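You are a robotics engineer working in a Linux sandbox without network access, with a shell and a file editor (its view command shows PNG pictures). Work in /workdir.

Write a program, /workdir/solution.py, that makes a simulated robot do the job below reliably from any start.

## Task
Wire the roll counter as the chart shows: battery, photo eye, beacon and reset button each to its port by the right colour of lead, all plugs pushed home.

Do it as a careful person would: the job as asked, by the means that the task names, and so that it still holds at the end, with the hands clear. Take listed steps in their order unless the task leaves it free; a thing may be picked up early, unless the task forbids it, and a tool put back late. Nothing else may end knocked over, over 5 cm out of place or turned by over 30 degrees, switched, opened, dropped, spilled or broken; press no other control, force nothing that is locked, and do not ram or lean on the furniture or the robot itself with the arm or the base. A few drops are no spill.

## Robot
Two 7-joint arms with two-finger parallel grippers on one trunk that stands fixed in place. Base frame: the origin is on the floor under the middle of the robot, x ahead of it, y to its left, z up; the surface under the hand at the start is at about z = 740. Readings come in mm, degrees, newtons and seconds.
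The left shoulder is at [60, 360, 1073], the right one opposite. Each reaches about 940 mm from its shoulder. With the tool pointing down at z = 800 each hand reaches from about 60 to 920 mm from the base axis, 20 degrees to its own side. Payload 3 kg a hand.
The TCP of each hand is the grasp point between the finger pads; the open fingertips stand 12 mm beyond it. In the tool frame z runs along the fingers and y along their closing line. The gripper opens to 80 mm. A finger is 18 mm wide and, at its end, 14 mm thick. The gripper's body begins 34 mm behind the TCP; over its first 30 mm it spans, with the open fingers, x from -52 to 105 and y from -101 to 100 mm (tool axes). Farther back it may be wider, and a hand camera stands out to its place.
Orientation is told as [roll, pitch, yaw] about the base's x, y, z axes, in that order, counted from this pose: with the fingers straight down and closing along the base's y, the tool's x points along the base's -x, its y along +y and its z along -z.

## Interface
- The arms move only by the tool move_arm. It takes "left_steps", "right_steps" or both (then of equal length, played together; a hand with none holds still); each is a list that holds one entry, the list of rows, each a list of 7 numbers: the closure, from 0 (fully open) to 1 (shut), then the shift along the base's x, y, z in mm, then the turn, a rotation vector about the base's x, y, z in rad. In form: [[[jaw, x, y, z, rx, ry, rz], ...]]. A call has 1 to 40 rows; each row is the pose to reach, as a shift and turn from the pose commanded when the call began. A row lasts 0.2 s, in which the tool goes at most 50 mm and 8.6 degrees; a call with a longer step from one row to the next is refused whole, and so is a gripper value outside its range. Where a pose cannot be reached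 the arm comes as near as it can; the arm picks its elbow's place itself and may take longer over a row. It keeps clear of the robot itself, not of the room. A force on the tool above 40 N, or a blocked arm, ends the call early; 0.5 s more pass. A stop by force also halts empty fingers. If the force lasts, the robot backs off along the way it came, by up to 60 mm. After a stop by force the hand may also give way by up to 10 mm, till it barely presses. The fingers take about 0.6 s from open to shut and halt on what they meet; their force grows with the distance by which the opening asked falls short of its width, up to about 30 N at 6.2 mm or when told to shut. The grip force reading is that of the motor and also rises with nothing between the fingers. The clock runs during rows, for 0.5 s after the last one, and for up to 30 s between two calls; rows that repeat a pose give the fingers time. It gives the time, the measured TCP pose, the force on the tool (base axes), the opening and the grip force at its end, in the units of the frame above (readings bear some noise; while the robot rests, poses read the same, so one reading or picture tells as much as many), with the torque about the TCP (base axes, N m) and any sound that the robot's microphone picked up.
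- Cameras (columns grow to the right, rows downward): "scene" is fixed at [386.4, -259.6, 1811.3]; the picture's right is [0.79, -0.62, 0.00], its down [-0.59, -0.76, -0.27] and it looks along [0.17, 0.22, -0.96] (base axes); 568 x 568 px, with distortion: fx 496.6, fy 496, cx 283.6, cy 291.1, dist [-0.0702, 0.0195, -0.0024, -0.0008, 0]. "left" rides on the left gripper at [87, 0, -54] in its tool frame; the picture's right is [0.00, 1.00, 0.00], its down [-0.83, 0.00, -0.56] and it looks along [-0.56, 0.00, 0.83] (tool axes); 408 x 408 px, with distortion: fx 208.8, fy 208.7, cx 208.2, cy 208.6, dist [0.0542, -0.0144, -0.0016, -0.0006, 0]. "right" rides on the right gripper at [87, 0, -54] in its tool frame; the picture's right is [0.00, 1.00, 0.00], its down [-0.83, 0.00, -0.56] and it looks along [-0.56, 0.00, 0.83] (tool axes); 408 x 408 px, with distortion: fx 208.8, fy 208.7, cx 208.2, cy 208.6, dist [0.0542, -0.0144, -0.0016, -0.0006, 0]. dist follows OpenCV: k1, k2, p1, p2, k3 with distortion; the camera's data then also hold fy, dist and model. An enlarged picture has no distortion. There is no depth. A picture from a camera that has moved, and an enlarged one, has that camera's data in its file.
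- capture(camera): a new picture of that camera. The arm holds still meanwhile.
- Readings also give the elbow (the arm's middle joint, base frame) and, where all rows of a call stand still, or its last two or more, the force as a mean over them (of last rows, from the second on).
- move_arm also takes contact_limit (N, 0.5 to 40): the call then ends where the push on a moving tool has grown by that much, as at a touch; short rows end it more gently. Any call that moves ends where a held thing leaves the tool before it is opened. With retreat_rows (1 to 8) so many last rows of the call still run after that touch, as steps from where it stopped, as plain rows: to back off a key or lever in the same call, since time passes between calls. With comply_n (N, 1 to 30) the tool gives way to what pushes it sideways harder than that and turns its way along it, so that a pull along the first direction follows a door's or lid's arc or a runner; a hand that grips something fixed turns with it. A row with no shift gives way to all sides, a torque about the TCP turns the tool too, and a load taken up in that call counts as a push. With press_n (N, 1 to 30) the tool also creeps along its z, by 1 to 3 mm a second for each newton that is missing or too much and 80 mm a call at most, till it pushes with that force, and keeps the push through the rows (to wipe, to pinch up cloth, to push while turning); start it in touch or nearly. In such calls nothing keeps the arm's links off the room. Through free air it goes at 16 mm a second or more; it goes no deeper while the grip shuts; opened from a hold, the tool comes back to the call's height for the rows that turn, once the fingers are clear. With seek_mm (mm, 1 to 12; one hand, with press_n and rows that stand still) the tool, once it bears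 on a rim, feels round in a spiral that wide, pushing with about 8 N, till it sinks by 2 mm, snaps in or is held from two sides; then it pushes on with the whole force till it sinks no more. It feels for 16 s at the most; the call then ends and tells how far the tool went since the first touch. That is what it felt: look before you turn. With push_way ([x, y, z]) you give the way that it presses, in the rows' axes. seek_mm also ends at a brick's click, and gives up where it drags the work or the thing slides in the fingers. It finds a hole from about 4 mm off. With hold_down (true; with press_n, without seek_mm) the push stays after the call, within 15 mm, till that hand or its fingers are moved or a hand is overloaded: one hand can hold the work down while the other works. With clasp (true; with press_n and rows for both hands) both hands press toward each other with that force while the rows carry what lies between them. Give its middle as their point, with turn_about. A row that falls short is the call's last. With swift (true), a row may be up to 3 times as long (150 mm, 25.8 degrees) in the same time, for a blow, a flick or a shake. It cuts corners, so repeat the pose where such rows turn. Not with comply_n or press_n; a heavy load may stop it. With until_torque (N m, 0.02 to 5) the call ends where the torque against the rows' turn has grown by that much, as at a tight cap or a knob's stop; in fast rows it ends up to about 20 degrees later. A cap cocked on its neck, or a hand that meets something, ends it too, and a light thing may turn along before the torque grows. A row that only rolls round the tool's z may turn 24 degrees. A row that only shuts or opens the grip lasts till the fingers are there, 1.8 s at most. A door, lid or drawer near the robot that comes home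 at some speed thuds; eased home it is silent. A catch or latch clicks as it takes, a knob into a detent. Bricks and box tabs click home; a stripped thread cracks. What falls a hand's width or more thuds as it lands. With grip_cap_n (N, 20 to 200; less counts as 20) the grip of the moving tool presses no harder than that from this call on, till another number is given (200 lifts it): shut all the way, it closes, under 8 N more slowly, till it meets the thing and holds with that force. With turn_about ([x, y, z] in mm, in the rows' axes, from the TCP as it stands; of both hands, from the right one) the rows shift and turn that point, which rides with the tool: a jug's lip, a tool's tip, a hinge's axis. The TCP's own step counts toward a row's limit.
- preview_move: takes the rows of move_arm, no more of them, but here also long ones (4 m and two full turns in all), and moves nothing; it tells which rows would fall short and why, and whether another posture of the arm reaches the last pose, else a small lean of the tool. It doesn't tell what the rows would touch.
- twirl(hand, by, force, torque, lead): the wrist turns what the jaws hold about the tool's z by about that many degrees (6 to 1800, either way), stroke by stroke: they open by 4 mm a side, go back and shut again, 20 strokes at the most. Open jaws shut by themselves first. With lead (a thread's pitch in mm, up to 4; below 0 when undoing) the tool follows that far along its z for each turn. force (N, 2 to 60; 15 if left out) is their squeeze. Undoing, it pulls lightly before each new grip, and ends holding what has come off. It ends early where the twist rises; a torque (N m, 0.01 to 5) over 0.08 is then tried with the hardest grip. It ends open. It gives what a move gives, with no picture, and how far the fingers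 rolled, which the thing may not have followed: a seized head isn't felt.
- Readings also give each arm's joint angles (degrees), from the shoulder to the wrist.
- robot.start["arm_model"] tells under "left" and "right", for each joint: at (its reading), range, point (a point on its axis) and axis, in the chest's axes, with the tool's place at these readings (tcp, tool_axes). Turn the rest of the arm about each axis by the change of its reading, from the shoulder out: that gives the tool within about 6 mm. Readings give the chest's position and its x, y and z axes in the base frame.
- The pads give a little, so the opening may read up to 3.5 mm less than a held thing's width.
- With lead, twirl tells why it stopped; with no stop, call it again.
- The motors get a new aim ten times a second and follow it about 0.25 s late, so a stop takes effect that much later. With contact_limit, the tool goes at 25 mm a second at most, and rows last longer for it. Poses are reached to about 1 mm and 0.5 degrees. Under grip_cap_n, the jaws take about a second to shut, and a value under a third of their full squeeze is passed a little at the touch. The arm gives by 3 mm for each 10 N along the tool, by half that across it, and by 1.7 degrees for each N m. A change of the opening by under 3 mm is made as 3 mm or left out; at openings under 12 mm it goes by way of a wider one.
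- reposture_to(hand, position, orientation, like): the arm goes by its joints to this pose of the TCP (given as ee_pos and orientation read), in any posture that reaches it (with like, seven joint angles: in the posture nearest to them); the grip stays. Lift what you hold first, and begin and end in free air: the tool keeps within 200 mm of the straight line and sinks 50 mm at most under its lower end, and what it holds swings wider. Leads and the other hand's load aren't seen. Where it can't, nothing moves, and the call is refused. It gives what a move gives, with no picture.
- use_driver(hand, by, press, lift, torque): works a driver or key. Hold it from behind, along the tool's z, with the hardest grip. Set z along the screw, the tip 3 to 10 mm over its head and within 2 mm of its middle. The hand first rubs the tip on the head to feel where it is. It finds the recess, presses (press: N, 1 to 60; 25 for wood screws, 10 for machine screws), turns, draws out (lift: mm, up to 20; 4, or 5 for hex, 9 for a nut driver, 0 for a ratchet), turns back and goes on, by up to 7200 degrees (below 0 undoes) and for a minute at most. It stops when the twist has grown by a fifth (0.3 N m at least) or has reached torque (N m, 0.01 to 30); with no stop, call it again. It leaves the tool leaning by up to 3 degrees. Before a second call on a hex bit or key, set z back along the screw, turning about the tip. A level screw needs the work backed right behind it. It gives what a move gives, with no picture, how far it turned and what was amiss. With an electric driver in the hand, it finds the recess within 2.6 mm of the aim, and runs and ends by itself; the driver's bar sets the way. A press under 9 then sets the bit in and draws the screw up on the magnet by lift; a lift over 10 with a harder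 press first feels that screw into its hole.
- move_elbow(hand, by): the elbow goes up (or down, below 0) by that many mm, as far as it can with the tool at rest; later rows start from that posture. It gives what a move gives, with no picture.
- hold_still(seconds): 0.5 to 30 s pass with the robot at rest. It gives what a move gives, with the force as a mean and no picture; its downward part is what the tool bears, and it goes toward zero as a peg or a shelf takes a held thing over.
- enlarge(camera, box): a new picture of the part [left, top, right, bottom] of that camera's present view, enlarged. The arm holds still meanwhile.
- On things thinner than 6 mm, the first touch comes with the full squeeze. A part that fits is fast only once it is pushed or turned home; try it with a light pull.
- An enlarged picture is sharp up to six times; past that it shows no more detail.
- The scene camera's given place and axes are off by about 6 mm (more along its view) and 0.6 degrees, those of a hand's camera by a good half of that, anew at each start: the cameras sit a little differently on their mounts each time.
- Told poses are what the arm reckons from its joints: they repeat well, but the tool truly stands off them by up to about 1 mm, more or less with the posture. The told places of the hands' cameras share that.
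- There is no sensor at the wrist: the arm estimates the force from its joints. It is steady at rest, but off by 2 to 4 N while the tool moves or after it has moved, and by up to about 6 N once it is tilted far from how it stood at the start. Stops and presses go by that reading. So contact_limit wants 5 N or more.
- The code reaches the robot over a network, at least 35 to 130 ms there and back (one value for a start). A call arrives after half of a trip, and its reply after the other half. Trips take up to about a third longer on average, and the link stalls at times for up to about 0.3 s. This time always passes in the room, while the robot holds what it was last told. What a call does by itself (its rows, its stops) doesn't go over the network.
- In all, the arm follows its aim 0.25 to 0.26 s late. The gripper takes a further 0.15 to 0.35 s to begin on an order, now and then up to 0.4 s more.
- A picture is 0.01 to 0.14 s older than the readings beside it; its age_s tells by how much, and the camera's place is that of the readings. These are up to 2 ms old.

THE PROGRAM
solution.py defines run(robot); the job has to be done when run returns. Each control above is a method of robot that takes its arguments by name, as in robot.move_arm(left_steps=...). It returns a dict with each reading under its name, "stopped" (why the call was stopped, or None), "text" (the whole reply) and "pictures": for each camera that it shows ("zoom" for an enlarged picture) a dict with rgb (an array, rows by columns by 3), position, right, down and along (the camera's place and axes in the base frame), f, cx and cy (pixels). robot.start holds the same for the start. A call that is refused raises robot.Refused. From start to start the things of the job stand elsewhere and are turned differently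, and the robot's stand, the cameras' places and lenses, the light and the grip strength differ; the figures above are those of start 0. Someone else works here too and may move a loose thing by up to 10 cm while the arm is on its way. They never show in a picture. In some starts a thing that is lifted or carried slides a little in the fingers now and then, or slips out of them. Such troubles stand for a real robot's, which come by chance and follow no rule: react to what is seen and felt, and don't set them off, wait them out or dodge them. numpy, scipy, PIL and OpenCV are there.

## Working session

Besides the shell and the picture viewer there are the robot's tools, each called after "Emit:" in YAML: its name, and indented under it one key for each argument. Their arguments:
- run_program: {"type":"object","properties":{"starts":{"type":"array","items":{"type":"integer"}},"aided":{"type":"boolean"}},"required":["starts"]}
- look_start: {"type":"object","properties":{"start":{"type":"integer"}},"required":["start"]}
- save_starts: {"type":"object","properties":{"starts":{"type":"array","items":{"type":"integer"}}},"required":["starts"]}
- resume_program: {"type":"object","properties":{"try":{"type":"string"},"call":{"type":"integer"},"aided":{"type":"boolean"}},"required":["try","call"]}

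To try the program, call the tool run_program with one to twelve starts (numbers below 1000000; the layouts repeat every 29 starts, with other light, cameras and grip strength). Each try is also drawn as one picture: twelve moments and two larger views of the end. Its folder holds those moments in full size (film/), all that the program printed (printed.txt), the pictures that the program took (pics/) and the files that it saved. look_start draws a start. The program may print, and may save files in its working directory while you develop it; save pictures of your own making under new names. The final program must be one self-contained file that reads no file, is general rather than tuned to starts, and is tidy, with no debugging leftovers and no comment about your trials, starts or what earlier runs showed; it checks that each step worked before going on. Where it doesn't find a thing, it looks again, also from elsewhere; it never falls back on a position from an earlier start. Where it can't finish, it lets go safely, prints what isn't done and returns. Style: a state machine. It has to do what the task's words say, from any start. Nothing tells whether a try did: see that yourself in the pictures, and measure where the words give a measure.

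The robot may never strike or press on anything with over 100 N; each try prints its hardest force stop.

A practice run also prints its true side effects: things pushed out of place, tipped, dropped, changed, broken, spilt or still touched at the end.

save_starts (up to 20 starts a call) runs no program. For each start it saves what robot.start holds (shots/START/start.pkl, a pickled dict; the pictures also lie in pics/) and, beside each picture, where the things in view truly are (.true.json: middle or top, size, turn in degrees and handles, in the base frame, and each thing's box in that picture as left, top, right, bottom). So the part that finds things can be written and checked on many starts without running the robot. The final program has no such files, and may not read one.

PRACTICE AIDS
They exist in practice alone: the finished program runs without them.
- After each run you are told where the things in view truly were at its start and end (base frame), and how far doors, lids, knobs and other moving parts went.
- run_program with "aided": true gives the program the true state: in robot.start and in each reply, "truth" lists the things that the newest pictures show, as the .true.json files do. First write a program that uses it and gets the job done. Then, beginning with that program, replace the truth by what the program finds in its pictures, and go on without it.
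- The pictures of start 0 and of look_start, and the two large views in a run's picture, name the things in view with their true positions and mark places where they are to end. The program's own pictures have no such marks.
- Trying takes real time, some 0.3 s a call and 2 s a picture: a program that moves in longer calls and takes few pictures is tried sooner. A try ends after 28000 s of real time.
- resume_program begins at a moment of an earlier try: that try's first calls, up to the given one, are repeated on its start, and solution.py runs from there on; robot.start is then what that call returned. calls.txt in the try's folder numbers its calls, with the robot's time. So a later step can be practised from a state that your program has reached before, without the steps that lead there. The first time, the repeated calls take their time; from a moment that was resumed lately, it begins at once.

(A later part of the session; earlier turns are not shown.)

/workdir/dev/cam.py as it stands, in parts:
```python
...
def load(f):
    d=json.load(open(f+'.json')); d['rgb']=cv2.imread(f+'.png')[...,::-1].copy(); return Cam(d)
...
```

View /workdir/view/a.png

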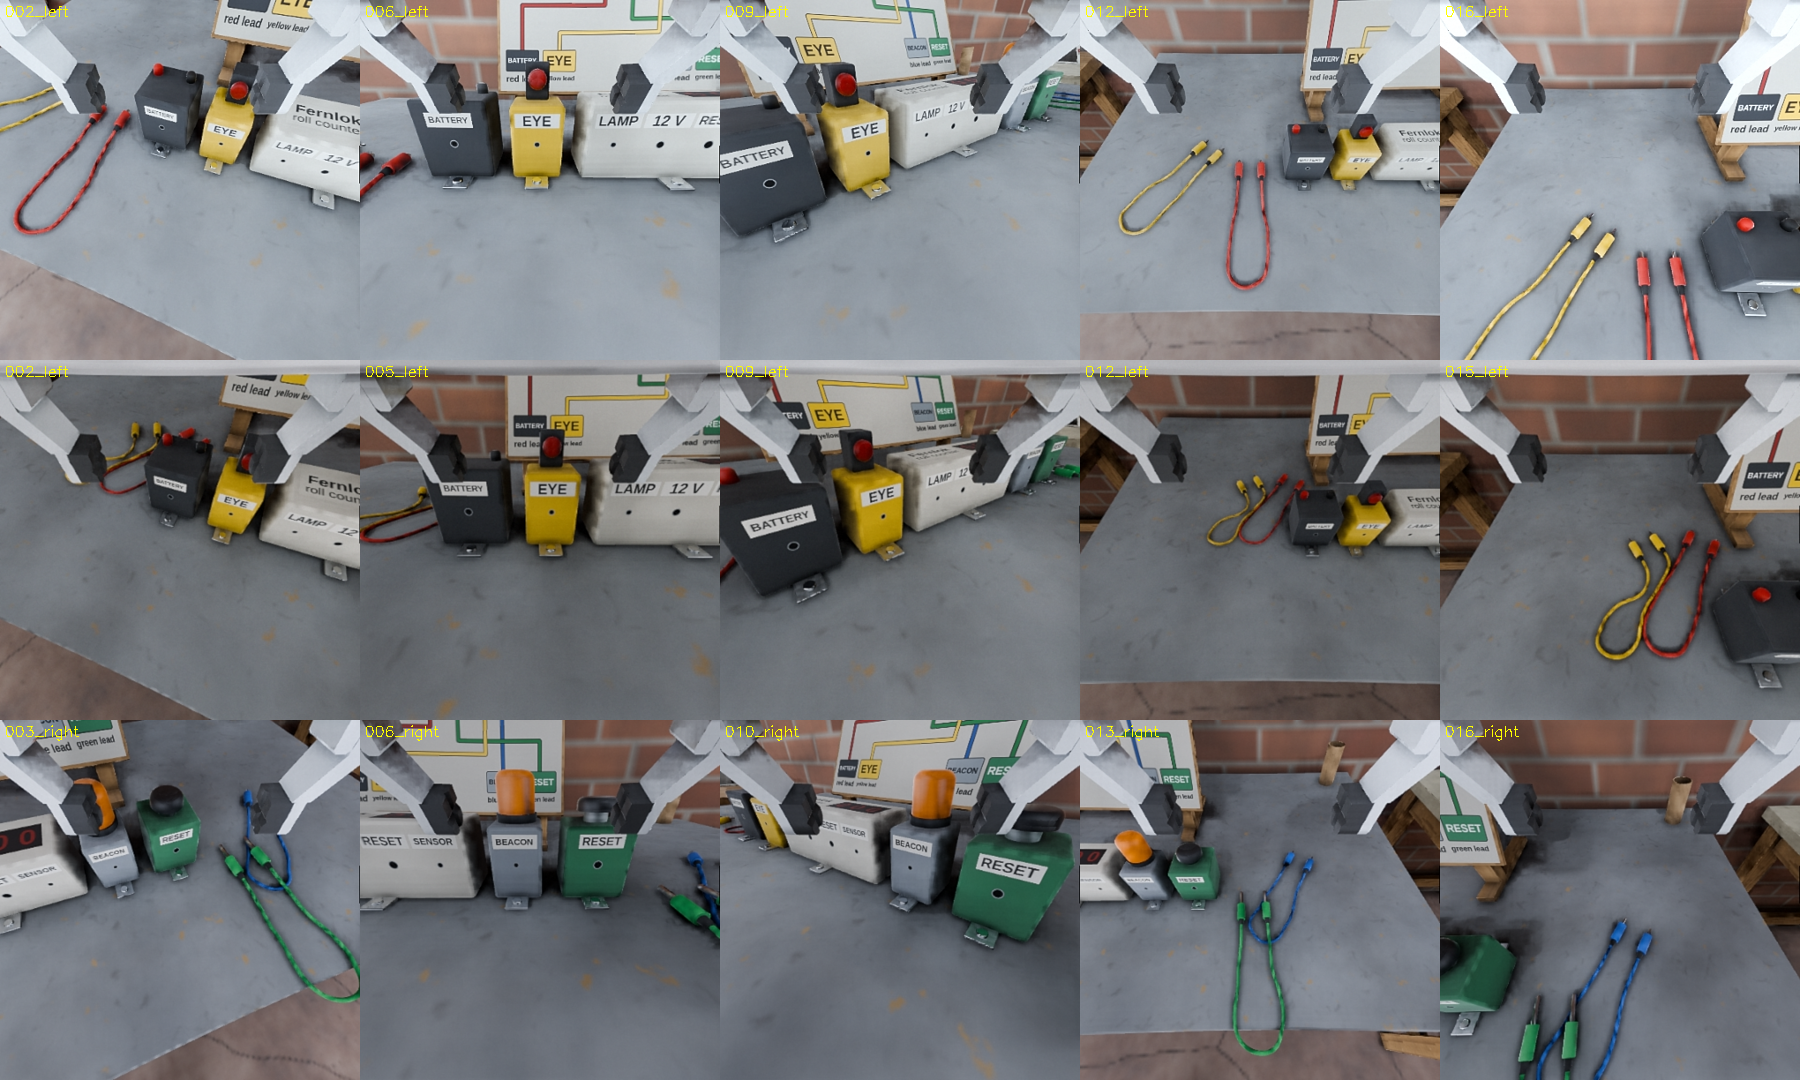

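```bash
cd /workdir && mkdir -p src && cat > src/a_head.py <<'EOF'
"""Wires the roll counter: each device to its port, by the lead that the chart shows.

The program finds the row of boxes, calibrates both hand cameras on its sockets and then
works through the leads with a state machine (class Job). Lengths are in mm, angles in
degrees. All planning is done in the row's frame: x points into the boxes' faces, y to the
left along them, z up from the table.
"""
from dataclasses import dataclass

import cv2
import numpy as np
from scipy import ndimage, optimize, sparse, spatial
from scipy.spatial.transform import Rotation


@dataclass(frozen=True)
class Lead:
    colour: str
    hue: float
    pin: float      # length of the plugs' pins
    device: str
    port: str


# The chart.
LEADS = (Lead("red", 1, 10, "battery", "12 V"),
         Lead("yellow", 47, 14, "photo eye", "SENSOR"),
         Lead("blue", 214, 14, "beacon", "LAMP"),
         Lead("green", 138, 30, "reset button", "RESET"))

# The equipment: where each socket sits along the row, and the sizes of plug and cord.
SOCKETS = {"battery": 227.0, "photo eye": 143.0, "LAMP": 66.0, "12 V": 22.0,
           "RESET": -22.0, "SENSOR": -66.0, "beacon": -143.0, "reset button": -223.0}
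SOCKET_HEIGHT = 40.0
BODY_RADIUS, BODY_LENGTH, BOOT_LENGTH = 7.0, 30.0, 10.0
CORD_RADIUS, CORD_LENGTH = 2.5, 390.0
TABLE_HEIGHT = 740.0

SIDE = {"left": 1, "right": -1}
UP = np.array([0.0, 0.0, 1.0])


# ---------------------------------------------------------------- geometry

def unit(v):
    return v / np.linalg.norm(v, axis=-1, keepdims=True)


def heading(yaw):
    return np.array([np.cos(np.radians(yaw)), np.sin(np.radians(yaw)), 0.0])


def yaw_of(v):
    return float(np.degrees(np.arctan2(v[1], v[0])))


def wrap(angle):
    return (angle + 180) % 360 - 180


def lattice(*axes):
    return np.array(np.meshgrid(*axes), float).reshape(len(axes), -1).T


@dataclass(frozen=True)
class Pose:
    p: np.ndarray
    R: np.ndarray

    def __matmul__(self, other):
        return Pose(self.p + self.R @ other.p, self.R @ other.R)

    def inverse(self):
        return Pose(-self.R.T @ self.p, self.R.T)

    def apply(self, points):
        return np.asarray(points, float) @ self.R.T + self.p

    def shifted(self, by):
        return Pose(self.p + np.asarray(by, float), self.R)


def pose_from(six):
    return Pose(np.array(six[:3], float), Rotation.from_rotvec(six[3:], degrees=True).as_matrix())


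def tool_pose(p, tilt=0.0, yaw=0.0, roll=0.0):
    """The hand with its fingers down, then leaned so that they point `tilt` ahead."""
    turn = Rotation.from_euler("xyz", [roll, -tilt, yaw], degrees=True).as_matrix()
    return Pose(np.array(p, float), turn @ np.diag([-1.0, 1.0, -1.0]))


IDENTITY = pose_from([0] * 6)


# ---------------------------------------------------------------- pictures

class View:
    """A picture with its camera; `frame` and `mount` re-express and correct the camera's pose."""

    def __init__(self, picture, frame=IDENTITY, mount=IDENTITY):
        self.rgb = np.asarray(picture["rgb"], np.float32) / 255
        axes = np.array([picture["right"], picture["down"], picture["along"]], float).T
        told = Pose(np.array(picture["position"], float), Rotation.from_matrix(axes).as_matrix())
        self.pose = frame.inverse() @ told @ mount
        self.focal = np.array([picture["f"], picture.get("fy", picture["f"])], float)
        self.centre = np.array([picture["cx"], picture["cy"]], float)
        self.dist = np.array(picture.get("dist", np.zeros(5)), float)

    def project(self, points, pose=None):
        pose = pose or self.pose
        q = (np.asarray(points, float) - pose.p) @ pose.R
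        depth = np.maximum(q[..., 2], 1.0)
        x, y = q[..., 0] / depth, q[..., 1] / depth
        k1, k2, p1, p2, k3 = self.dist
        r2 = np.minimum(x * x + y * y, 2.5)
        gain = 1 + r2 * (k1 + r2 * (k2 + r2 * k3))
        u = x * gain + 2 * p1 * x * y + p2 * (r2 + 2 * x * x)
        v = y * gain + 2 * p2 * x * y + p1 * (r2 + 2 * y * y)
        return np.stack([u, v], -1) * self.focal + self.centre

    def inside(self, pixels, border=0):
        return np.all((pixels >= border) & (pixels <= np.array(self.rgb.shape[1::-1]) - 1 - border), -1)


def sample(image, pixels):
    """Values of an image at an array (rows, columns, 2) of pixel places; 0 outside of it."""
    return cv2.remap(image.astype(np.float32), pixels.astype(np.float32), None, cv2.INTER_LINEAR)


def blur(image, sigma):
    return cv2.GaussianBlur(image.astype(np.float32), (0, 0), sigma)
EOF
cat > src/b_row.py <<'EOF'


# ---------------------------------------------------------------- the row of boxes

# Coloured patches of the boxes: hue, hue tolerance, least saturation, points on them.
LANDMARKS = (
    (47, 10, 0.45, np.r_[lattice([5, 18], [123, 143, 163], [76]), lattice([0], [123, 143, 163], [8, 25, 50])]),
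    (140, 28, 0.35, np.r_[lattice([4, 58], [-197, -249], [76]), lattice([0], [-197, -223, -249], [8, 25, 50])]),
    (28, 10, 0.62, np.r_[lattice([22, 33, 44], [-154, -143, -132], [120]), lattice([16], [-150, -136], [95, 110])]))
SOCKET_POINTS = np.array([[0, y, SOCKET_HEIGHT] for y in SOCKETS.values()])


def row_frame(x, y, yaw, z=TABLE_HEIGHT):
    return pose_from([x, y, z, 0, 0, yaw])


def place_all(points, candidates):
    """Row points in the base frame, for each candidate (x, y, yaw) of the row."""
    turns = Rotation.from_euler("z", candidates[:, 2], degrees=True).as_matrix()
    origins = np.c_[candidates[:, :2], np.full(len(candidates), TABLE_HEIGHT)]
    return np.einsum("nij,kj->nki", turns, points) + origins[:, None]


def guess_row(views):
    """Rough (x, y, yaw) of the row from its colours, and how many of the patches were seen."""
    maps = []
    for view in views:
        hue, sat, val = cv2.split(cv2.cvtColor(blur(view.rgb, 0.8), cv2.COLOR_RGB2HSV))
        maps.append([blur((abs(wrap(hue - h)) < width) & (sat > least) & (val > 0.1), 2)
                     for h, width, least, _ in LANDMARKS])

    def best(candidates):
        scores = np.zeros((len(LANDMARKS), len(candidates)))
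        for k, landmark in enumerate(LANDMARKS):
            points = place_all(landmark[3], candidates)
            for view, colour in zip(views, maps):
                scores[k] += sample(colour[k], view.project(points)).mean(1)
        i = np.sqrt(scores).sum(0).argmax()
        return candidates[i], int((scores[:, i] > 0.35).sum())

    rough, _ = best(lattice(np.arange(540, 920, 16), np.arange(-240, 241, 16), np.arange(-20, 21, 4)))
    return best(rough + lattice(np.arange(-15, 16, 3), np.arange(-15, 16, 3), np.arange(-4, 4.1, 1)))


def find_holes(view):
    """Centres of the small dark spots that stand alone in a picture."""
    grey = blur(view.rgb.max(2), 0.7)
    response = np.zeros_like(grey)
    size = np.zeros(grey.shape, int)
    for radius in (3, 5, 7, 10):
        ring = cv2.circle(np.zeros((2 * radius + 1,) * 2, np.uint8), (radius, radius), radius, 1)
        around = cv2.erode(grey, ring)
        contrast = (around - grey) / (around + 0.05)
        size[contrast > response + 0.05] = radius
        response = np.maximum(response, contrast)
    peaks = (response > 0.25) & (response == cv2.dilate(response, np.ones((9, 9))))
    holes = []
    for v, u in zip(*np.nonzero(peaks)):
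        r = int(size[v, u]) + 1
        offsets = lattice(np.arange(-r, r + 1), np.arange(-r, r + 1))
        offsets = offsets[np.hypot(*offsets.T) <= r]
        centre = np.array([u, v], float)
        for _ in range(3):
            patch = sample(grey, (centre + offsets)[None])[0]
            weight = np.maximum(0.75 * np.percentile(patch, 60) + 0.25 * patch.min() - patch, 0) + 1e-9
            centre += weight @ offsets / weight.sum()
        if view.inside(centre, r + 2):
            holes.append(centre)
    return np.array(holes).reshape(-1, 2)


def calibrate(views, rough):
    """Fits the row's pose and the error of one hand's camera mount to the sockets it has seen.

    Returns the row's frame and the mount's correction, or None where too few sockets fit.
    """
    holes = [find_holes(view) for view in views]
    if any(len(h) == 0 for h in holes):
        return None
    trees = [spatial.cKDTree(h) for h in holes]
    candidates = rough + lattice(np.arange(-24, 25, 4), np.arange(-21, 22, 3), np.arange(-4, 4.1, 1))
    points = place_all(SOCKET_POINTS, candidates)
    score = sum(np.exp(-(tree.query(view.project(points))[0] / 8) ** 2).sum(1) for view, tree in zip(views, trees))
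    x = np.r_[candidates[score.argmax()], TABLE_HEIGHT, np.zeros(6)]

    def predict(x):
        sockets, mount = row_frame(*x[:4]).apply(SOCKET_POINTS), pose_from(x[4:])
        return np.concatenate([view.project(sockets, view.pose @ mount) for view in views])

    def residuals(x, seen, used):
        prior = (x[3:] - np.r_[TABLE_HEIGHT, np.zeros(6)]) / np.r_[1.0, [3.0] * 3, [0.3] * 3]
        return np.r_[(predict(x) - seen)[used].ravel() / 0.5, prior]

    for gate in (12, 5, 2.5):
        expected = predict(x).reshape(len(views), -1, 2)
        seen = np.concatenate([h[tree.query(e)[1]] for h, tree, e in zip(holes, trees, expected)])
        used = np.linalg.norm(seen - expected.reshape(-1, 2), axis=1) < gate
        if used.sum() < 3 * len(views):
            return None
        x = optimize.least_squares(residuals, x, loss="soft_l1", args=(seen, used)).x
    calibrate.debug = (x, seen, used, predict(x))
    return row_frame(*x[:4]), pose_from(x[4:])
EOF
cat > dev/lib.py <<'EOF'
import sys, glob, json, os, pickle, numpy as np, cv2, time
src=''.join(open(f).read() for f in sorted(glob.glob('/workdir/src/[a-z]_*.py')))
exec(compile(src,'core','exec'),globals())
def pic(f):
    f=f.replace('.png','').replace('.json','')
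    d=json.load(open(f+'.json')); d['rgb']=cv2.imread(f+'.png')[...,::-1].copy(); return d
def pics(run,cam): return [pic(f) for f in sorted(glob.glob(f'{run}/pics/*_{cam}.png'))]
def truth0(layout):
    T={}
    for c in ['scene','left','right']:
        for t in json.load(open(f'/workdir/shots/{layout%29}/pics/000_{c}.true.json'))['things']: T[(t['name'],tuple(t['centre']))]=t
    return list(T.values())
def show(f,ims,cols):
    ims=[(np.clip(i,0,1)*255).astype(np.uint8) if i.dtype!=np.uint8 else i for i in ims]
    ims=[np.dstack([i]*3) if i.ndim==2 else i for i in ims]
    H=max(i.shape[0] for i in ims); W=max(i.shape[1] for i in ims)
    ims=[np.pad(i,((0,H-i.shape[0]+2),(0,W-i.shape[1]+2),(0,0))) for i in ims]
    while len(ims)%cols: ims.append(np.zeros_like(ims[0]))
    cv2.imwrite(f,np.vstack([np.hstack(ims[i:i+cols]) for i in range(0,len(ims),cols)])[...,::-1])
np.set_printoptions(precision=2,suppress=True,linewidth=200)
EOF
cat > dev/t3.py <<'EOF'
exec(open('dev/lib.py').read())
res={k:[] for k in range(8)}
for s in range(29,41):
    run=f'runs/008_start{s}'
    t=time.time(); rough,n=guess_row([View(pics(run,c)[0]) for c in ('scene','left','right')]); t1=time.time()-t
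    for h in ('left','right'):
        V=[View(p) for p in pics(run,h)[1:4]]
        t=time.time(); r=calibrate(V,rough); t=time.time()-t
        if r is None: print(s,h,None); continue
        x,seen,used,pred=calibrate.debug
        print(s,h[0],rough,n,x,used.sum(),'rms %.2f'%np.sqrt(((seen-pred)[used]**2).mean()),'t %.2f %.2f'%(t1,t))
        e=(seen-pred).reshape(3,8,2); u=used.reshape(3,8)
        for k in range(8):
            if u[1,k]: res[k].append(e[1,k]*180/209)
for k in range(8): print(k,len(res[k]),np.mean(res[k],0),np.std(res[k],0))
EOF
python3 dev/t3.py
```

```text
29 l [707.  -3.   0.] 3 [709.13  -1.55  -0.5  740.26  -2.78   2.44   0.87  -0.14   0.09  -0.02] 12 rms 0.37 t 0.19 0.10
29 r [707.  -3.   0.] 3 [710.03  -0.59  -0.11 739.42  -2.76   1.83   6.44   0.16   0.15   0.19] 11 rms 0.57 t 0.19 0.10
30 l [ 710. -106.   -1.] 3 [ 709.97 -101.82   -0.73  739.68   -5.59   -1.13   -4.17   -0.05    0.22    0.4 ] 13 rms 0.44 t 0.18 0.10
30 r [ 710. -106.   -1.] 3 [ 708.87 -100.85   -0.23  739.71   -0.65   -0.58   -3.18   -0.04    0.27    0.28] 12 rms 0.48 t 0.18 0.09
31 l [725. 105.   1.] 3 [707.38  99.57  -0.69 740.72  -2.24  -1.92   4.58  -0.16   0.12  -0.08] 14 rms 0.39 t 0.18 0.10
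31 r [725. 105.   1.] 3 [710.09  98.81  -0.2  739.85  -0.16   0.73  -4.61  -0.11   0.29   0.23] 12 rms 0.50 t 0.18 0.10
32 l [710.  -6.   0.] 3 [708.72  -0.03  -0.39 739.72  -4.18   2.67  -4.01  -0.33   0.44  -0.07] 12 rms 0.35 t 0.18 0.12
32 r [710.  -6.   0.] 3 [709.04  -2.61  -0.18 739.82   1.27  -0.79  -6.12   0.08   0.3    0.36] 12 rms 0.49 t 0.18 0.09
33 l [719. -51.   1.] 3 [709.13 -49.31  -0.31 739.91  -0.54   1.29  -2.22  -0.25   0.43   0.04] 12 rms 0.36 t 0.17 0.10
33 r [719. -51.   1.] 3 [710.12 -52.59  -0.38 740.03   0.88  -0.37   2.66   0.05   0.2    0.2 ] 12 rms 0.51 t 0.17 0.09
34 l [713. -22.  -1.] 3 [709.68  -1.32  -0.77 739.88  -4.38  -2.82  -1.5    0.11   0.37   0.35] 14 rms 0.42 t 0.18 0.10
34 r [713. -22.  -1.] 3 [709.83  -1.1   -0.41 739.55  -1.24   6.32  -0.64  -0.13   0.26   0.08] 10 rms 0.51 t 0.18 0.10
35 l [713.  48.   0.] 3 [709.9   49.08  -0.35 740.19  -2.5   -1.7   -7.32  -0.21   0.34  -0.11] 12 rms 0.41 t 0.18 0.11
35 r [713.  48.   0.] 3 [709.3   51.29  -0.12 739.49   1.92  -2.13   2.37   0.18   0.19  -0.04] 12 rms 0.55 t 0.18 0.10
36 l [710.   0.   0.] 3 [710.21  -2.16  -0.46 740.51  -3.09   0.9   -4.61  -0.26   0.33   0.27] 12 rms 0.40 t 0.18 0.10
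36 r [710.   0.   0.] 3 [708.07  -0.18   0.27 739.68  -0.22  -1.33   5.33   0.04   0.33   0.14] 11 rms 0.55 t 0.18 0.11
37 l [710. -93.   0.] 3 [ 710.61 -100.84   -0.49  739.89   -3.82    2.97   -7.7    -0.17    0.35    0.09] 12 rms 0.36 t 0.18 0.11
37 r [710. -93.   0.] 3 [ 710.7  -100.32   -0.19  739.98   -1.88    0.03   -1.42   -0.09    0.13    0.14] 12 rms 0.46 t 0.18 0.09
38 l [719.  -6.  -1.] 3 [708.55  -1.54  -0.17 739.95  -3.2   -0.47   3.74   0.07   0.81   0.01] 13 rms 0.35 t 0.18 0.11
38 r [719.  -6.  -1.] 3 [710.44  -1.42  -0.25 739.86   2.66  -1.29  -2.07   0.27   0.09  -0.04] 13 rms 0.53 t 0.18 0.09
39 l [716.   3.   0.] 3 [710.4   -0.56  -0.31 739.78  -1.42  -0.75   1.96   0.23   0.29   0.54] 13 rms 0.34 t 0.19 0.11
39 r [716.   3.   0.] 3 [709.64  -2.15  -0.18 739.51  -4.45  -1.49  -0.29   0.07   0.08   0.07] 12 rms 0.49 t 0.19 0.10
40 l [764.  35.  -2.] 3 [759.8   51.1   -0.49 740.35  -0.75  -2.22  -0.39   0.1    0.49   0.13] 13 rms 0.37 t 0.18 0.11
40 r [764.  35.  -2.] 3 [760.16  48.78  -0.29 739.71  -1.52   1.14  -3.34  -0.12   0.36   0.06] 10 rms 0.52 t 0.18 0.11
0 12 [0.1  0.27] [0.13 0.21]
1 12 [0.05 0.12] [0.12 0.14]
2 12 [ 0.61 -0.04] [0.13 0.09]
3 12 [-0.41 -0.04] [0.25 0.07]
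4 14 [ 0.06 -0.03] [0.26 0.08]
5 12 [-0.8  -0.08] [0.09 0.1 ]
6 12 [ 1.05 -0.14] [0.16 0.13]
7 12 [-0.07 -0.1 ] [0.08 0.22]
```

```bash
cd /workdir && cat > dev/t4.py <<'EOF'
exec(open('dev/lib.py').read())
D=[]
for s in range(29,41):
    run=f'runs/008_start{s}'
    rough,n=guess_row([View(pics(run,c)[0]) for c in ('scene','left','right')])
    for h in ('left','right'):
        V=[View(p) for p in pics(run,h)[1:4]]
        calibrate(V,rough); x,seen,used,pred=calibrate.debug
        D.append((s,h,V,x,seen,used))
from scipy.optimize import least_squares
def f(z,ret=False):
    S=SOCKET_POINTS+z[:24].reshape(8,3); out=[z[:24]/3]; rr=[]
    for i,(s,h,V,x,seen,used) in enumerate(D):
        x=z[24+10*i:34+10*i]
        P=row_frame(*x[:4]).apply(S); m=pose_from(x[4:])
        e=(np.concatenate([v.project(P,v.pose@m) for v in V])-seen)[used]
        rr.append(np.sqrt((e**2).mean()))
        x0=round(x[0]/50-.2)*50+10; y0=round(x[1]/50)*50
        out+=[e.ravel()/.3,(x-np.r_[x0,y0,0,740,np.zeros(6)])/np.r_[1,1,.2,1,[4]*3,[.4]*3]]
    return rr if ret else np.concatenate(out)
z=np.r_[np.zeros(24),np.concatenate([d[3] for d in D])]
z=least_squares(f,z,loss='soft_l1').x
print(SOCKET_POINTS+z[:24].reshape(8,3)); X=z[24:].reshape(-1,10)
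print(np.c_[X,f(z,True)][:8]); print(X[:,2:].mean(0),X[:,2:].std(0)); print(np.array(f(z,True)))
print('x',(X[:,0]-10+25)%50-25,'y',(X[:,1]+25)%50-25)
EOF
time python3 dev/t4.py
```

```text
[[  -0.63  225.41   39.77]
 [  -0.07  143.28   39.61]
 [  -0.24   67.86   39.77]
 [  -0.06   22.95   39.82]
 [  -0.19  -21.72   39.9 ]
 [  -0.11  -66.83   39.8 ]
 [  -0.28 -142.61   39.89]
 [  -0.18 -224.79   39.96]]
[[ 709.71   -0.58   -0.    740.56   -0.71    2.21    3.79   -0.16   -0.26   -0.35    0.09]
 [ 710.66    0.43   -0.04  739.77   -2.35    2.61    4.81    0.31    0.01    0.19    0.11]
 [ 710.9  -100.68   -0.01  739.92   -3.51   -1.85   -1.5    -0.19   -0.08    0.04    0.17]
 [ 709.17  -99.76   -0.06  739.82   -0.53   -0.63   -4.83   -0.06    0.23    0.2     0.05]
 [ 708.47  100.25   -0.04  740.61   -0.4    -2.8     7.95   -0.3    -0.26   -0.45    0.11]
 [ 710.19   99.91    0.01  740.11    0.04    0.84   -6.37   -0.13    0.25    0.1     0.05]
 [ 709.27    0.72    0.1   739.69   -3.1     1.96   -1.2    -0.41    0.3    -0.4     0.14]
 [ 709.26   -1.32   -0.02  739.86    2.45   -0.39   -8.14    0.22    0.08    0.31    0.07]]
[  0.   739.98  -0.53  -0.17  -0.49  -0.06   0.07  -0.06] [0.08 0.48 1.88 2.29 4.31 0.22 0.17 0.22]
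[0.09 0.11 0.17 0.05 0.11 0.05 0.14 0.07 0.14 0.05 0.22 0.07 0.14 0.2  0.13 0.09 0.08 0.11 0.18 0.06 0.08 0.07 0.09 0.09]
x [-0.29  0.66  0.9  -0.83 -1.53  0.19 -0.73 -0.74 -0.43  0.01  0.86 -0.21  0.32 -0.72  0.47 -0.82  0.99  0.65 -0.62  0.6   0.58 -0.35  0.4  -0.02] y [-0.58  0.43 -0.68  0.24  0.25 -0.09  0.72 -1.32  1.2  -1.2  -0.44  0.06  0.07  2.6  -1.1   0.77  0.05  0.67 -0.82  0.09 -0.19 -0.89  1.27 -0.08]
real	0m15.796s
user	0m16.867s
sys	0m0.424s
```

```bash
cd /workdir && python3 - <<'EOF'
import re
s=open('src/a_head.py').read()
s=s.replace('''SOCKETS = {"battery": 227.0, "photo eye": 143.0, "LAMP": 66.0, "12 V": 22.0,
           "RESET": -22.0, "SENSOR": -66.0, "beacon": -143.0, "reset button": -223.0}''','''SOCKETS = {"battery": 225.0, "photo eye": 143.0, "LAMP": 67.5, "12 V": 22.5,
           "RESET": -22.5, "SENSOR": -67.5, "beacon": -143.0, "reset button": -225.0}''')
open('src/a_head.py','w').write(s)
s=open('src/b_row.py').read()
s=s.replace("np.r_[1.0, [3.0] * 3, [0.3] * 3]","np.r_[1.0, 2.5, 2.5, 4.5, [0.25] * 3]").replace("ravel() / 0.5, prior","ravel() / 0.3, prior")
open('src/b_row.py','w').write(s)
EOF
cat > dev/t5.py <<'EOF'
exec(open('dev/lib.py').read())
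CAL={}
ims=[]
stat={l.colour:[] for l in LEADS}
for s in range(29,41):
    run=f'runs/008_start{s}'
    rough,n=guess_row([View(pics(run,c)[0]) for c in ('scene','left','right')])
    for h in ('left','right'):
        P=pics(run,h)
        fr,m=calibrate([View(p) for p in P[1:4]],rough); CAL[s,h]=(fr.p,fr.R,m.p,m.R)
        for k in (4,5):
            v=View(P[k],fr,m)
            xs=np.arange(320,-300,-1.); ys=np.arange(350,-350,-1.)+SIDE[h]*400
            G=np.stack(np.broadcast_arrays(xs[:,None],ys[None],5.),-1)
            im=sample(v.rgb,v.project(G))
            if s in (29,33) and k==4 or s==39: ims.append(im)
            tab=im[(abs(G[...,0]-30)<150)&(abs(abs(G[...,1])-400)<120)&(im.sum(2)>0)]
            g=np.median(tab,0)
            for t in truth0(s):
                if 'plug' in t['name'] and t['centre'][1]*SIDE[h]>0:
                    l=[l for l in LEADS if l.colour in t['name']][0]
                    c=fr.inverse().apply(t['centre'])+heading(t['yaw']+90)*(5-l.pin/2)
                    px=v.project(c+np.arange(-8,9,2)[:,None]*heading(t['yaw']+90))
                    if v.inside(px).all():
                        rgb=np.median(sample(v.rgb,px[None])[0],0)/g*g.mean()
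                        hsv=cv2.cvtColor(rgb[None,None].astype(np.float32),cv2.COLOR_RGB2HSV)[0,0]
                        stat[l.colour].append([wrap(hsv[0]-l.hue),hsv[1],hsv[2]/g.mean(),g.mean(),g[2]/g[0]])
pickle.dump(CAL,open('dev/cal.pkl','wb'))
for k,v in stat.items(): print(k); print(np.percentile(v,[0,5,50,95,100],axis=0))
show('view/a.png',[cv2.resize(i,None,fx=.65,fy=.65,interpolation=cv2.INTER_AREA) for i in ims],4)
EOF
python3 dev/t5.py
```

```text
red
[[2.04 0.64 1.02 0.36 0.97]
 [2.54 0.66 1.1  0.38 0.97]
 [3.81 0.79 1.49 0.47 1.08]
 [6.32 0.96 1.61 0.58 1.11]
 [7.22 0.99 1.67 0.67 1.11]]
yellow
[[-5.97  0.46  1.33  0.36  0.97]
 [-4.77  0.57  1.41  0.38  0.97]
 [-1.72  0.84  1.66  0.48  1.08]
 [-0.37  0.98  1.84  0.58  1.11]
 [ 0.01  0.99  1.9   0.67  1.11]]
blue
[[-6.62  0.71  1.16  0.32  0.95]
 [-6.38  0.74  1.23  0.32  0.95]
 [-4.18  0.87  1.5   0.41  1.12]
 [-1.52  0.95  1.75  0.44  1.22]
 [-1.25  0.97  1.81  0.46  1.23]]
green
[[-4.09  0.52  0.75  0.32  0.95]
 [-3.42  0.56  0.99  0.32  0.95]
 [ 3.64  0.78  1.19  0.41  1.12]
 [ 6.72  0.89  1.42  0.44  1.22]
 [ 7.3   0.92  1.48  0.46  1.23]]
```

View /workdir/view/a.png

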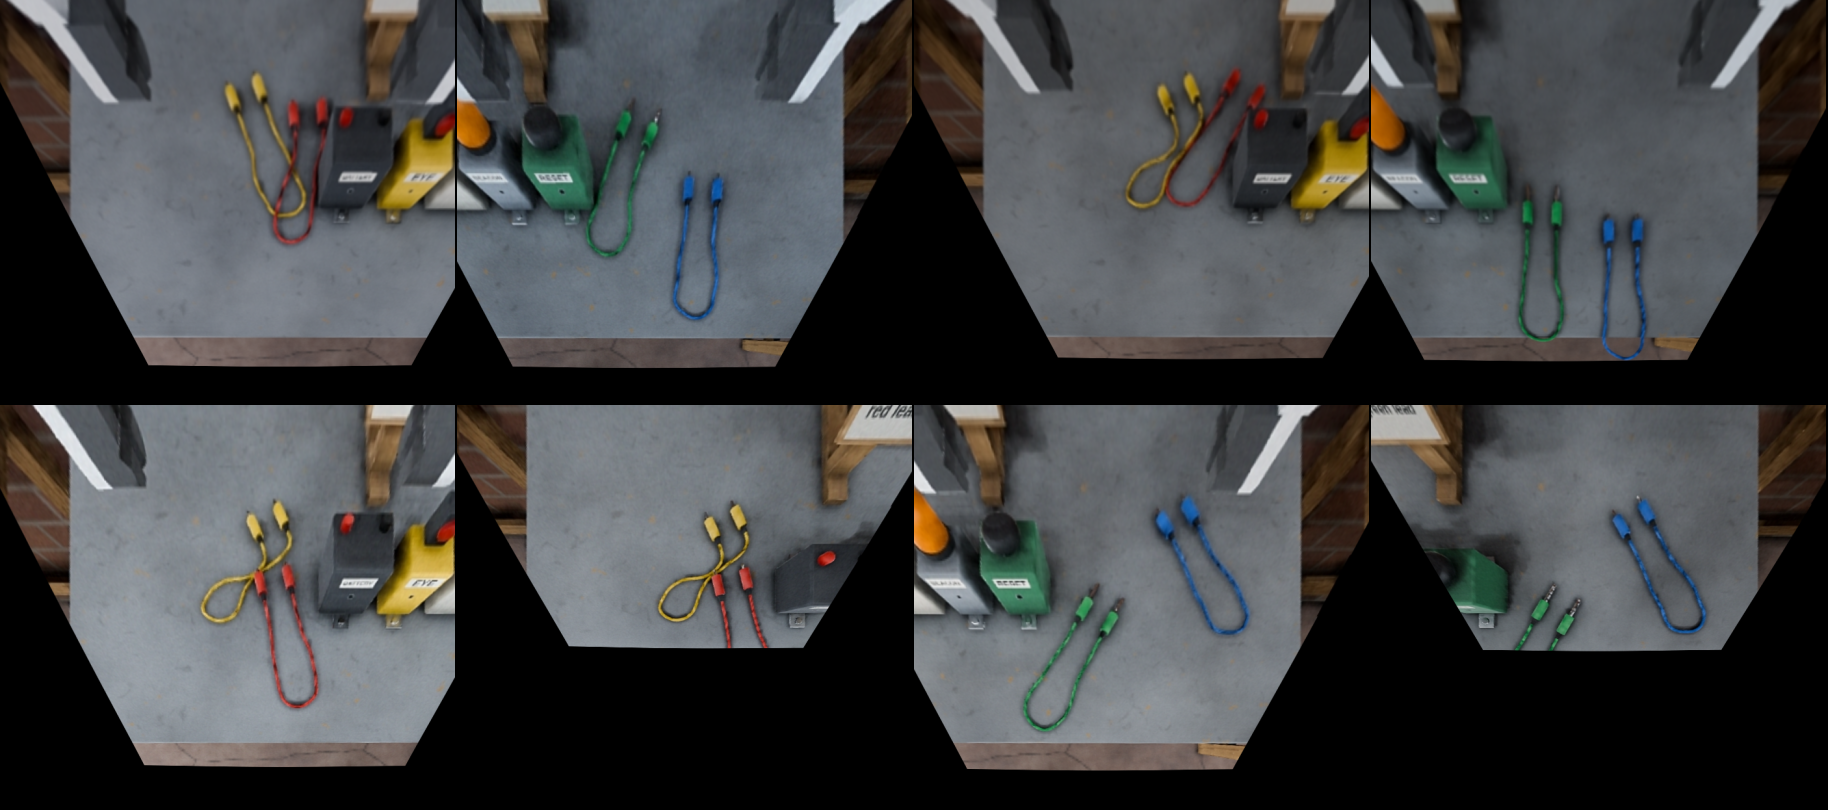

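```bash
cd /workdir && cat > dev/t6.py <<'EOF'
exec(open('dev/lib.py').read())
CAL=pickle.load(open('dev/cal.pkl','rb'))
def V(s,h,k):
    c=CAL[s,h]; return View(pics(f'runs/008_start{s}',h)[k],Pose(c[0],c[1]),Pose(c[2],c[3]))
def tri(obs,x0): return optimize.least_squares(lambda p:np.concatenate([v.project(p)-q for v,q in obs]),x0).x
def m(x,y): return np.array([407.5-((x%360)+.5)*408/360,407.5-((y%360)+.5)*408/360])
print('board low left',tri([(V(40,'left',4),m(1306,113)),(V(40,'left',5),m(1720,141)),(V(40,'left',1),m(209,37))],[200,200,70]))
print('board low right',tri([(V(36,'right',4),m(1207,813)),(V(36,'right',5),m(1509,861))],[200,-200,70]))
print('foot',tri([(V(40,'left',5),m(1727,180)),(V(40,'left',1),m(224,88))],[200,200,0]))
def S(s,y): return View(pickle.load(open(f'shots/{s}/start.pkl','rb'))['pictures']['scene'],row_frame(710,y,0))
print('top left',tri([(S(0,0),[404,9]),(S(18,-100),[171,123]),(S(16,50),[663-568,746-568]),(S(19,0),[805-568,38])],[300,200,300]))
print('top right',tri([(S(18,-100),[367,117]),(S(19,0),[994-568,99]),(S(1,-100),[1032-568,172]),(S(14,-100),[1638-1136,154])],[300,-200,300]))
print('tube',tri([(S(18,-100),[460,163]),(S(19,0),[1087-568,194]),(S(10,0),[907-568,807-568])],[300,-200,0]))
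EOF
python3 dev/t6.py
```

```text
board low left [191.64 210.52  56.9 ]
board low right [ 214.29 -218.03   51.73]
foot [184.44 168.95 -13.96]
top left [331.52 212.15 337.59]
top right [ 344.83 -207.78  336.36]
tube [ 434.16 -548.54   12.18]
```

```bash
cd /workdir; ls; echo ------; cat src/a_head.py
```

```text
dev
pics
runs
shots
solution.py
src
start0
view
------
"""Wires the roll counter: each device to its port, by the lead that the chart shows.

The program finds the row of boxes, calibrates both hand cameras on its sockets and then
works through the leads with a state machine (class Job). Lengths are in mm, angles in
degrees. All planning is done in the row's frame: x points into the boxes' faces, y to the
left along them, z up from the table.
"""
from dataclasses import dataclass

import cv2
import numpy as np
from scipy import ndimage, optimize, sparse, spatial
from scipy.spatial.transform import Rotation


@dataclass(frozen=True)
class Lead:
    colour: str
    hue: float
    pin: float      # length of the plugs' pins
    device: str
    port: str


# The chart.
LEADS = (Lead("red", 1, 10, "battery", "12 V"),
         Lead("yellow", 47, 14, "photo eye", "SENSOR"),
         Lead("blue", 214, 14, "beacon", "LAMP"),
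         Lead("green", 138, 30, "reset button", "RESET"))

# The equipment: where each socket sits along the row, and the sizes of plug and cord.
SOCKETS = {"battery": 225.0, "photo eye": 143.0, "LAMP": 67.5, "12 V": 22.5,
           "RESET": -22.5, "SENSOR": -67.5, "beacon": -143.0, "reset button": -225.0}
SOCKET_HEIGHT = 40.0
BODY_RADIUS, BODY_LENGTH, BOOT_LENGTH = 7.0, 30.0, 10.0
CORD_RADIUS, CORD_LENGTH = 2.5, 390.0
TABLE_HEIGHT = 740.0

SIDE = {"left": 1, "right": -1}
UP = np.array([0.0, 0.0, 1.0])


# ---------------------------------------------------------------- geometry

def unit(v):
    return v / np.linalg.norm(v, axis=-1, keepdims=True)


def heading(yaw):
    return np.array([np.cos(np.radians(yaw)), np.sin(np.radians(yaw)), 0.0])


def yaw_of(v):
    return float(np.degrees(np.arctan2(v[1], v[0])))


def wrap(angle):
    return (angle + 180) % 360 - 180


def lattice(*axes):
    return np.array(np.meshgrid(*axes), float).reshape(len(axes), -1).T


@dataclass(frozen=True)
class Pose:
    p: np.ndarray
    R: np.ndarray

    def __matmul__(self, other):
        return Pose(self.p + self.R @ other.p, self.R @ other.R)

    def inverse(self):
        return Pose(-self.R.T @ self.p, self.R.T)

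    def apply(self, points):
        return np.asarray(points, float) @ self.R.T + self.p

    def shifted(self, by):
        return Pose(self.p + np.asarray(by, float), self.R)


def pose_from(six):
    return Pose(np.array(six[:3], float), Rotation.from_rotvec(six[3:], degrees=True).as_matrix())


def tool_pose(p, tilt=0.0, yaw=0.0, roll=0.0):
    """The hand with its fingers down, then leaned so that they point `tilt` ahead."""
    turn = Rotation.from_euler("xyz", [roll, -tilt, yaw], degrees=True).as_matrix()
    return Pose(np.array(p, float), turn @ np.diag([-1.0, 1.0, -1.0]))


IDENTITY = pose_from([0] * 6)


# ---------------------------------------------------------------- pictures

class View:
    """A picture with its camera; `frame` and `mount` re-express and correct the camera's pose."""

    def __init__(self, picture, frame=IDENTITY, mount=IDENTITY):
        self.rgb = np.asarray(picture["rgb"], np.float32) / 255
        axes = np.array([picture["right"], picture["down"], picture["along"]], float).T
        told = Pose(np.array(picture["position"], float), Rotation.from_matrix(axes).as_matrix())
        self.pose = frame.inverse() @ told @ mount
        self.focal = np.array([picture["f"], picture.get("fy", picture["f"])], float)
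        self.centre = np.array([picture["cx"], picture["cy"]], float)
        self.dist = np.array(picture.get("dist", np.zeros(5)), float)

    def project(self, points, pose=None):
        pose = pose or self.pose
        q = (np.asarray(points, float) - pose.p) @ pose.R
        depth = np.maximum(q[..., 2], 1.0)
        x, y = q[..., 0] / depth, q[..., 1] / depth
        k1, k2, p1, p2, k3 = self.dist
        r2 = np.minimum(x * x + y * y, 2.5)
        gain = 1 + r2 * (k1 + r2 * (k2 + r2 * k3))
        u = x * gain + 2 * p1 * x * y + p2 * (r2 + 2 * x * x)
        v = y * gain + 2 * p2 * x * y + p1 * (r2 + 2 * y * y)
        return np.stack([u, v], -1) * self.focal + self.centre

    def inside(self, pixels, border=0):
        return np.all((pixels >= border) & (pixels <= np.array(self.rgb.shape[1::-1]) - 1 - border), -1)


def sample(image, pixels):
    """Values of an image at an array (rows, columns, 2) of pixel places; 0 outside of it."""
    return cv2.remap(image.astype(np.float32), pixels.astype(np.float32), None, cv2.INTER_LINEAR)


def blur(image, sigma):
    return cv2.GaussianBlur(image.astype(np.float32), (0, 0), sigma)
```

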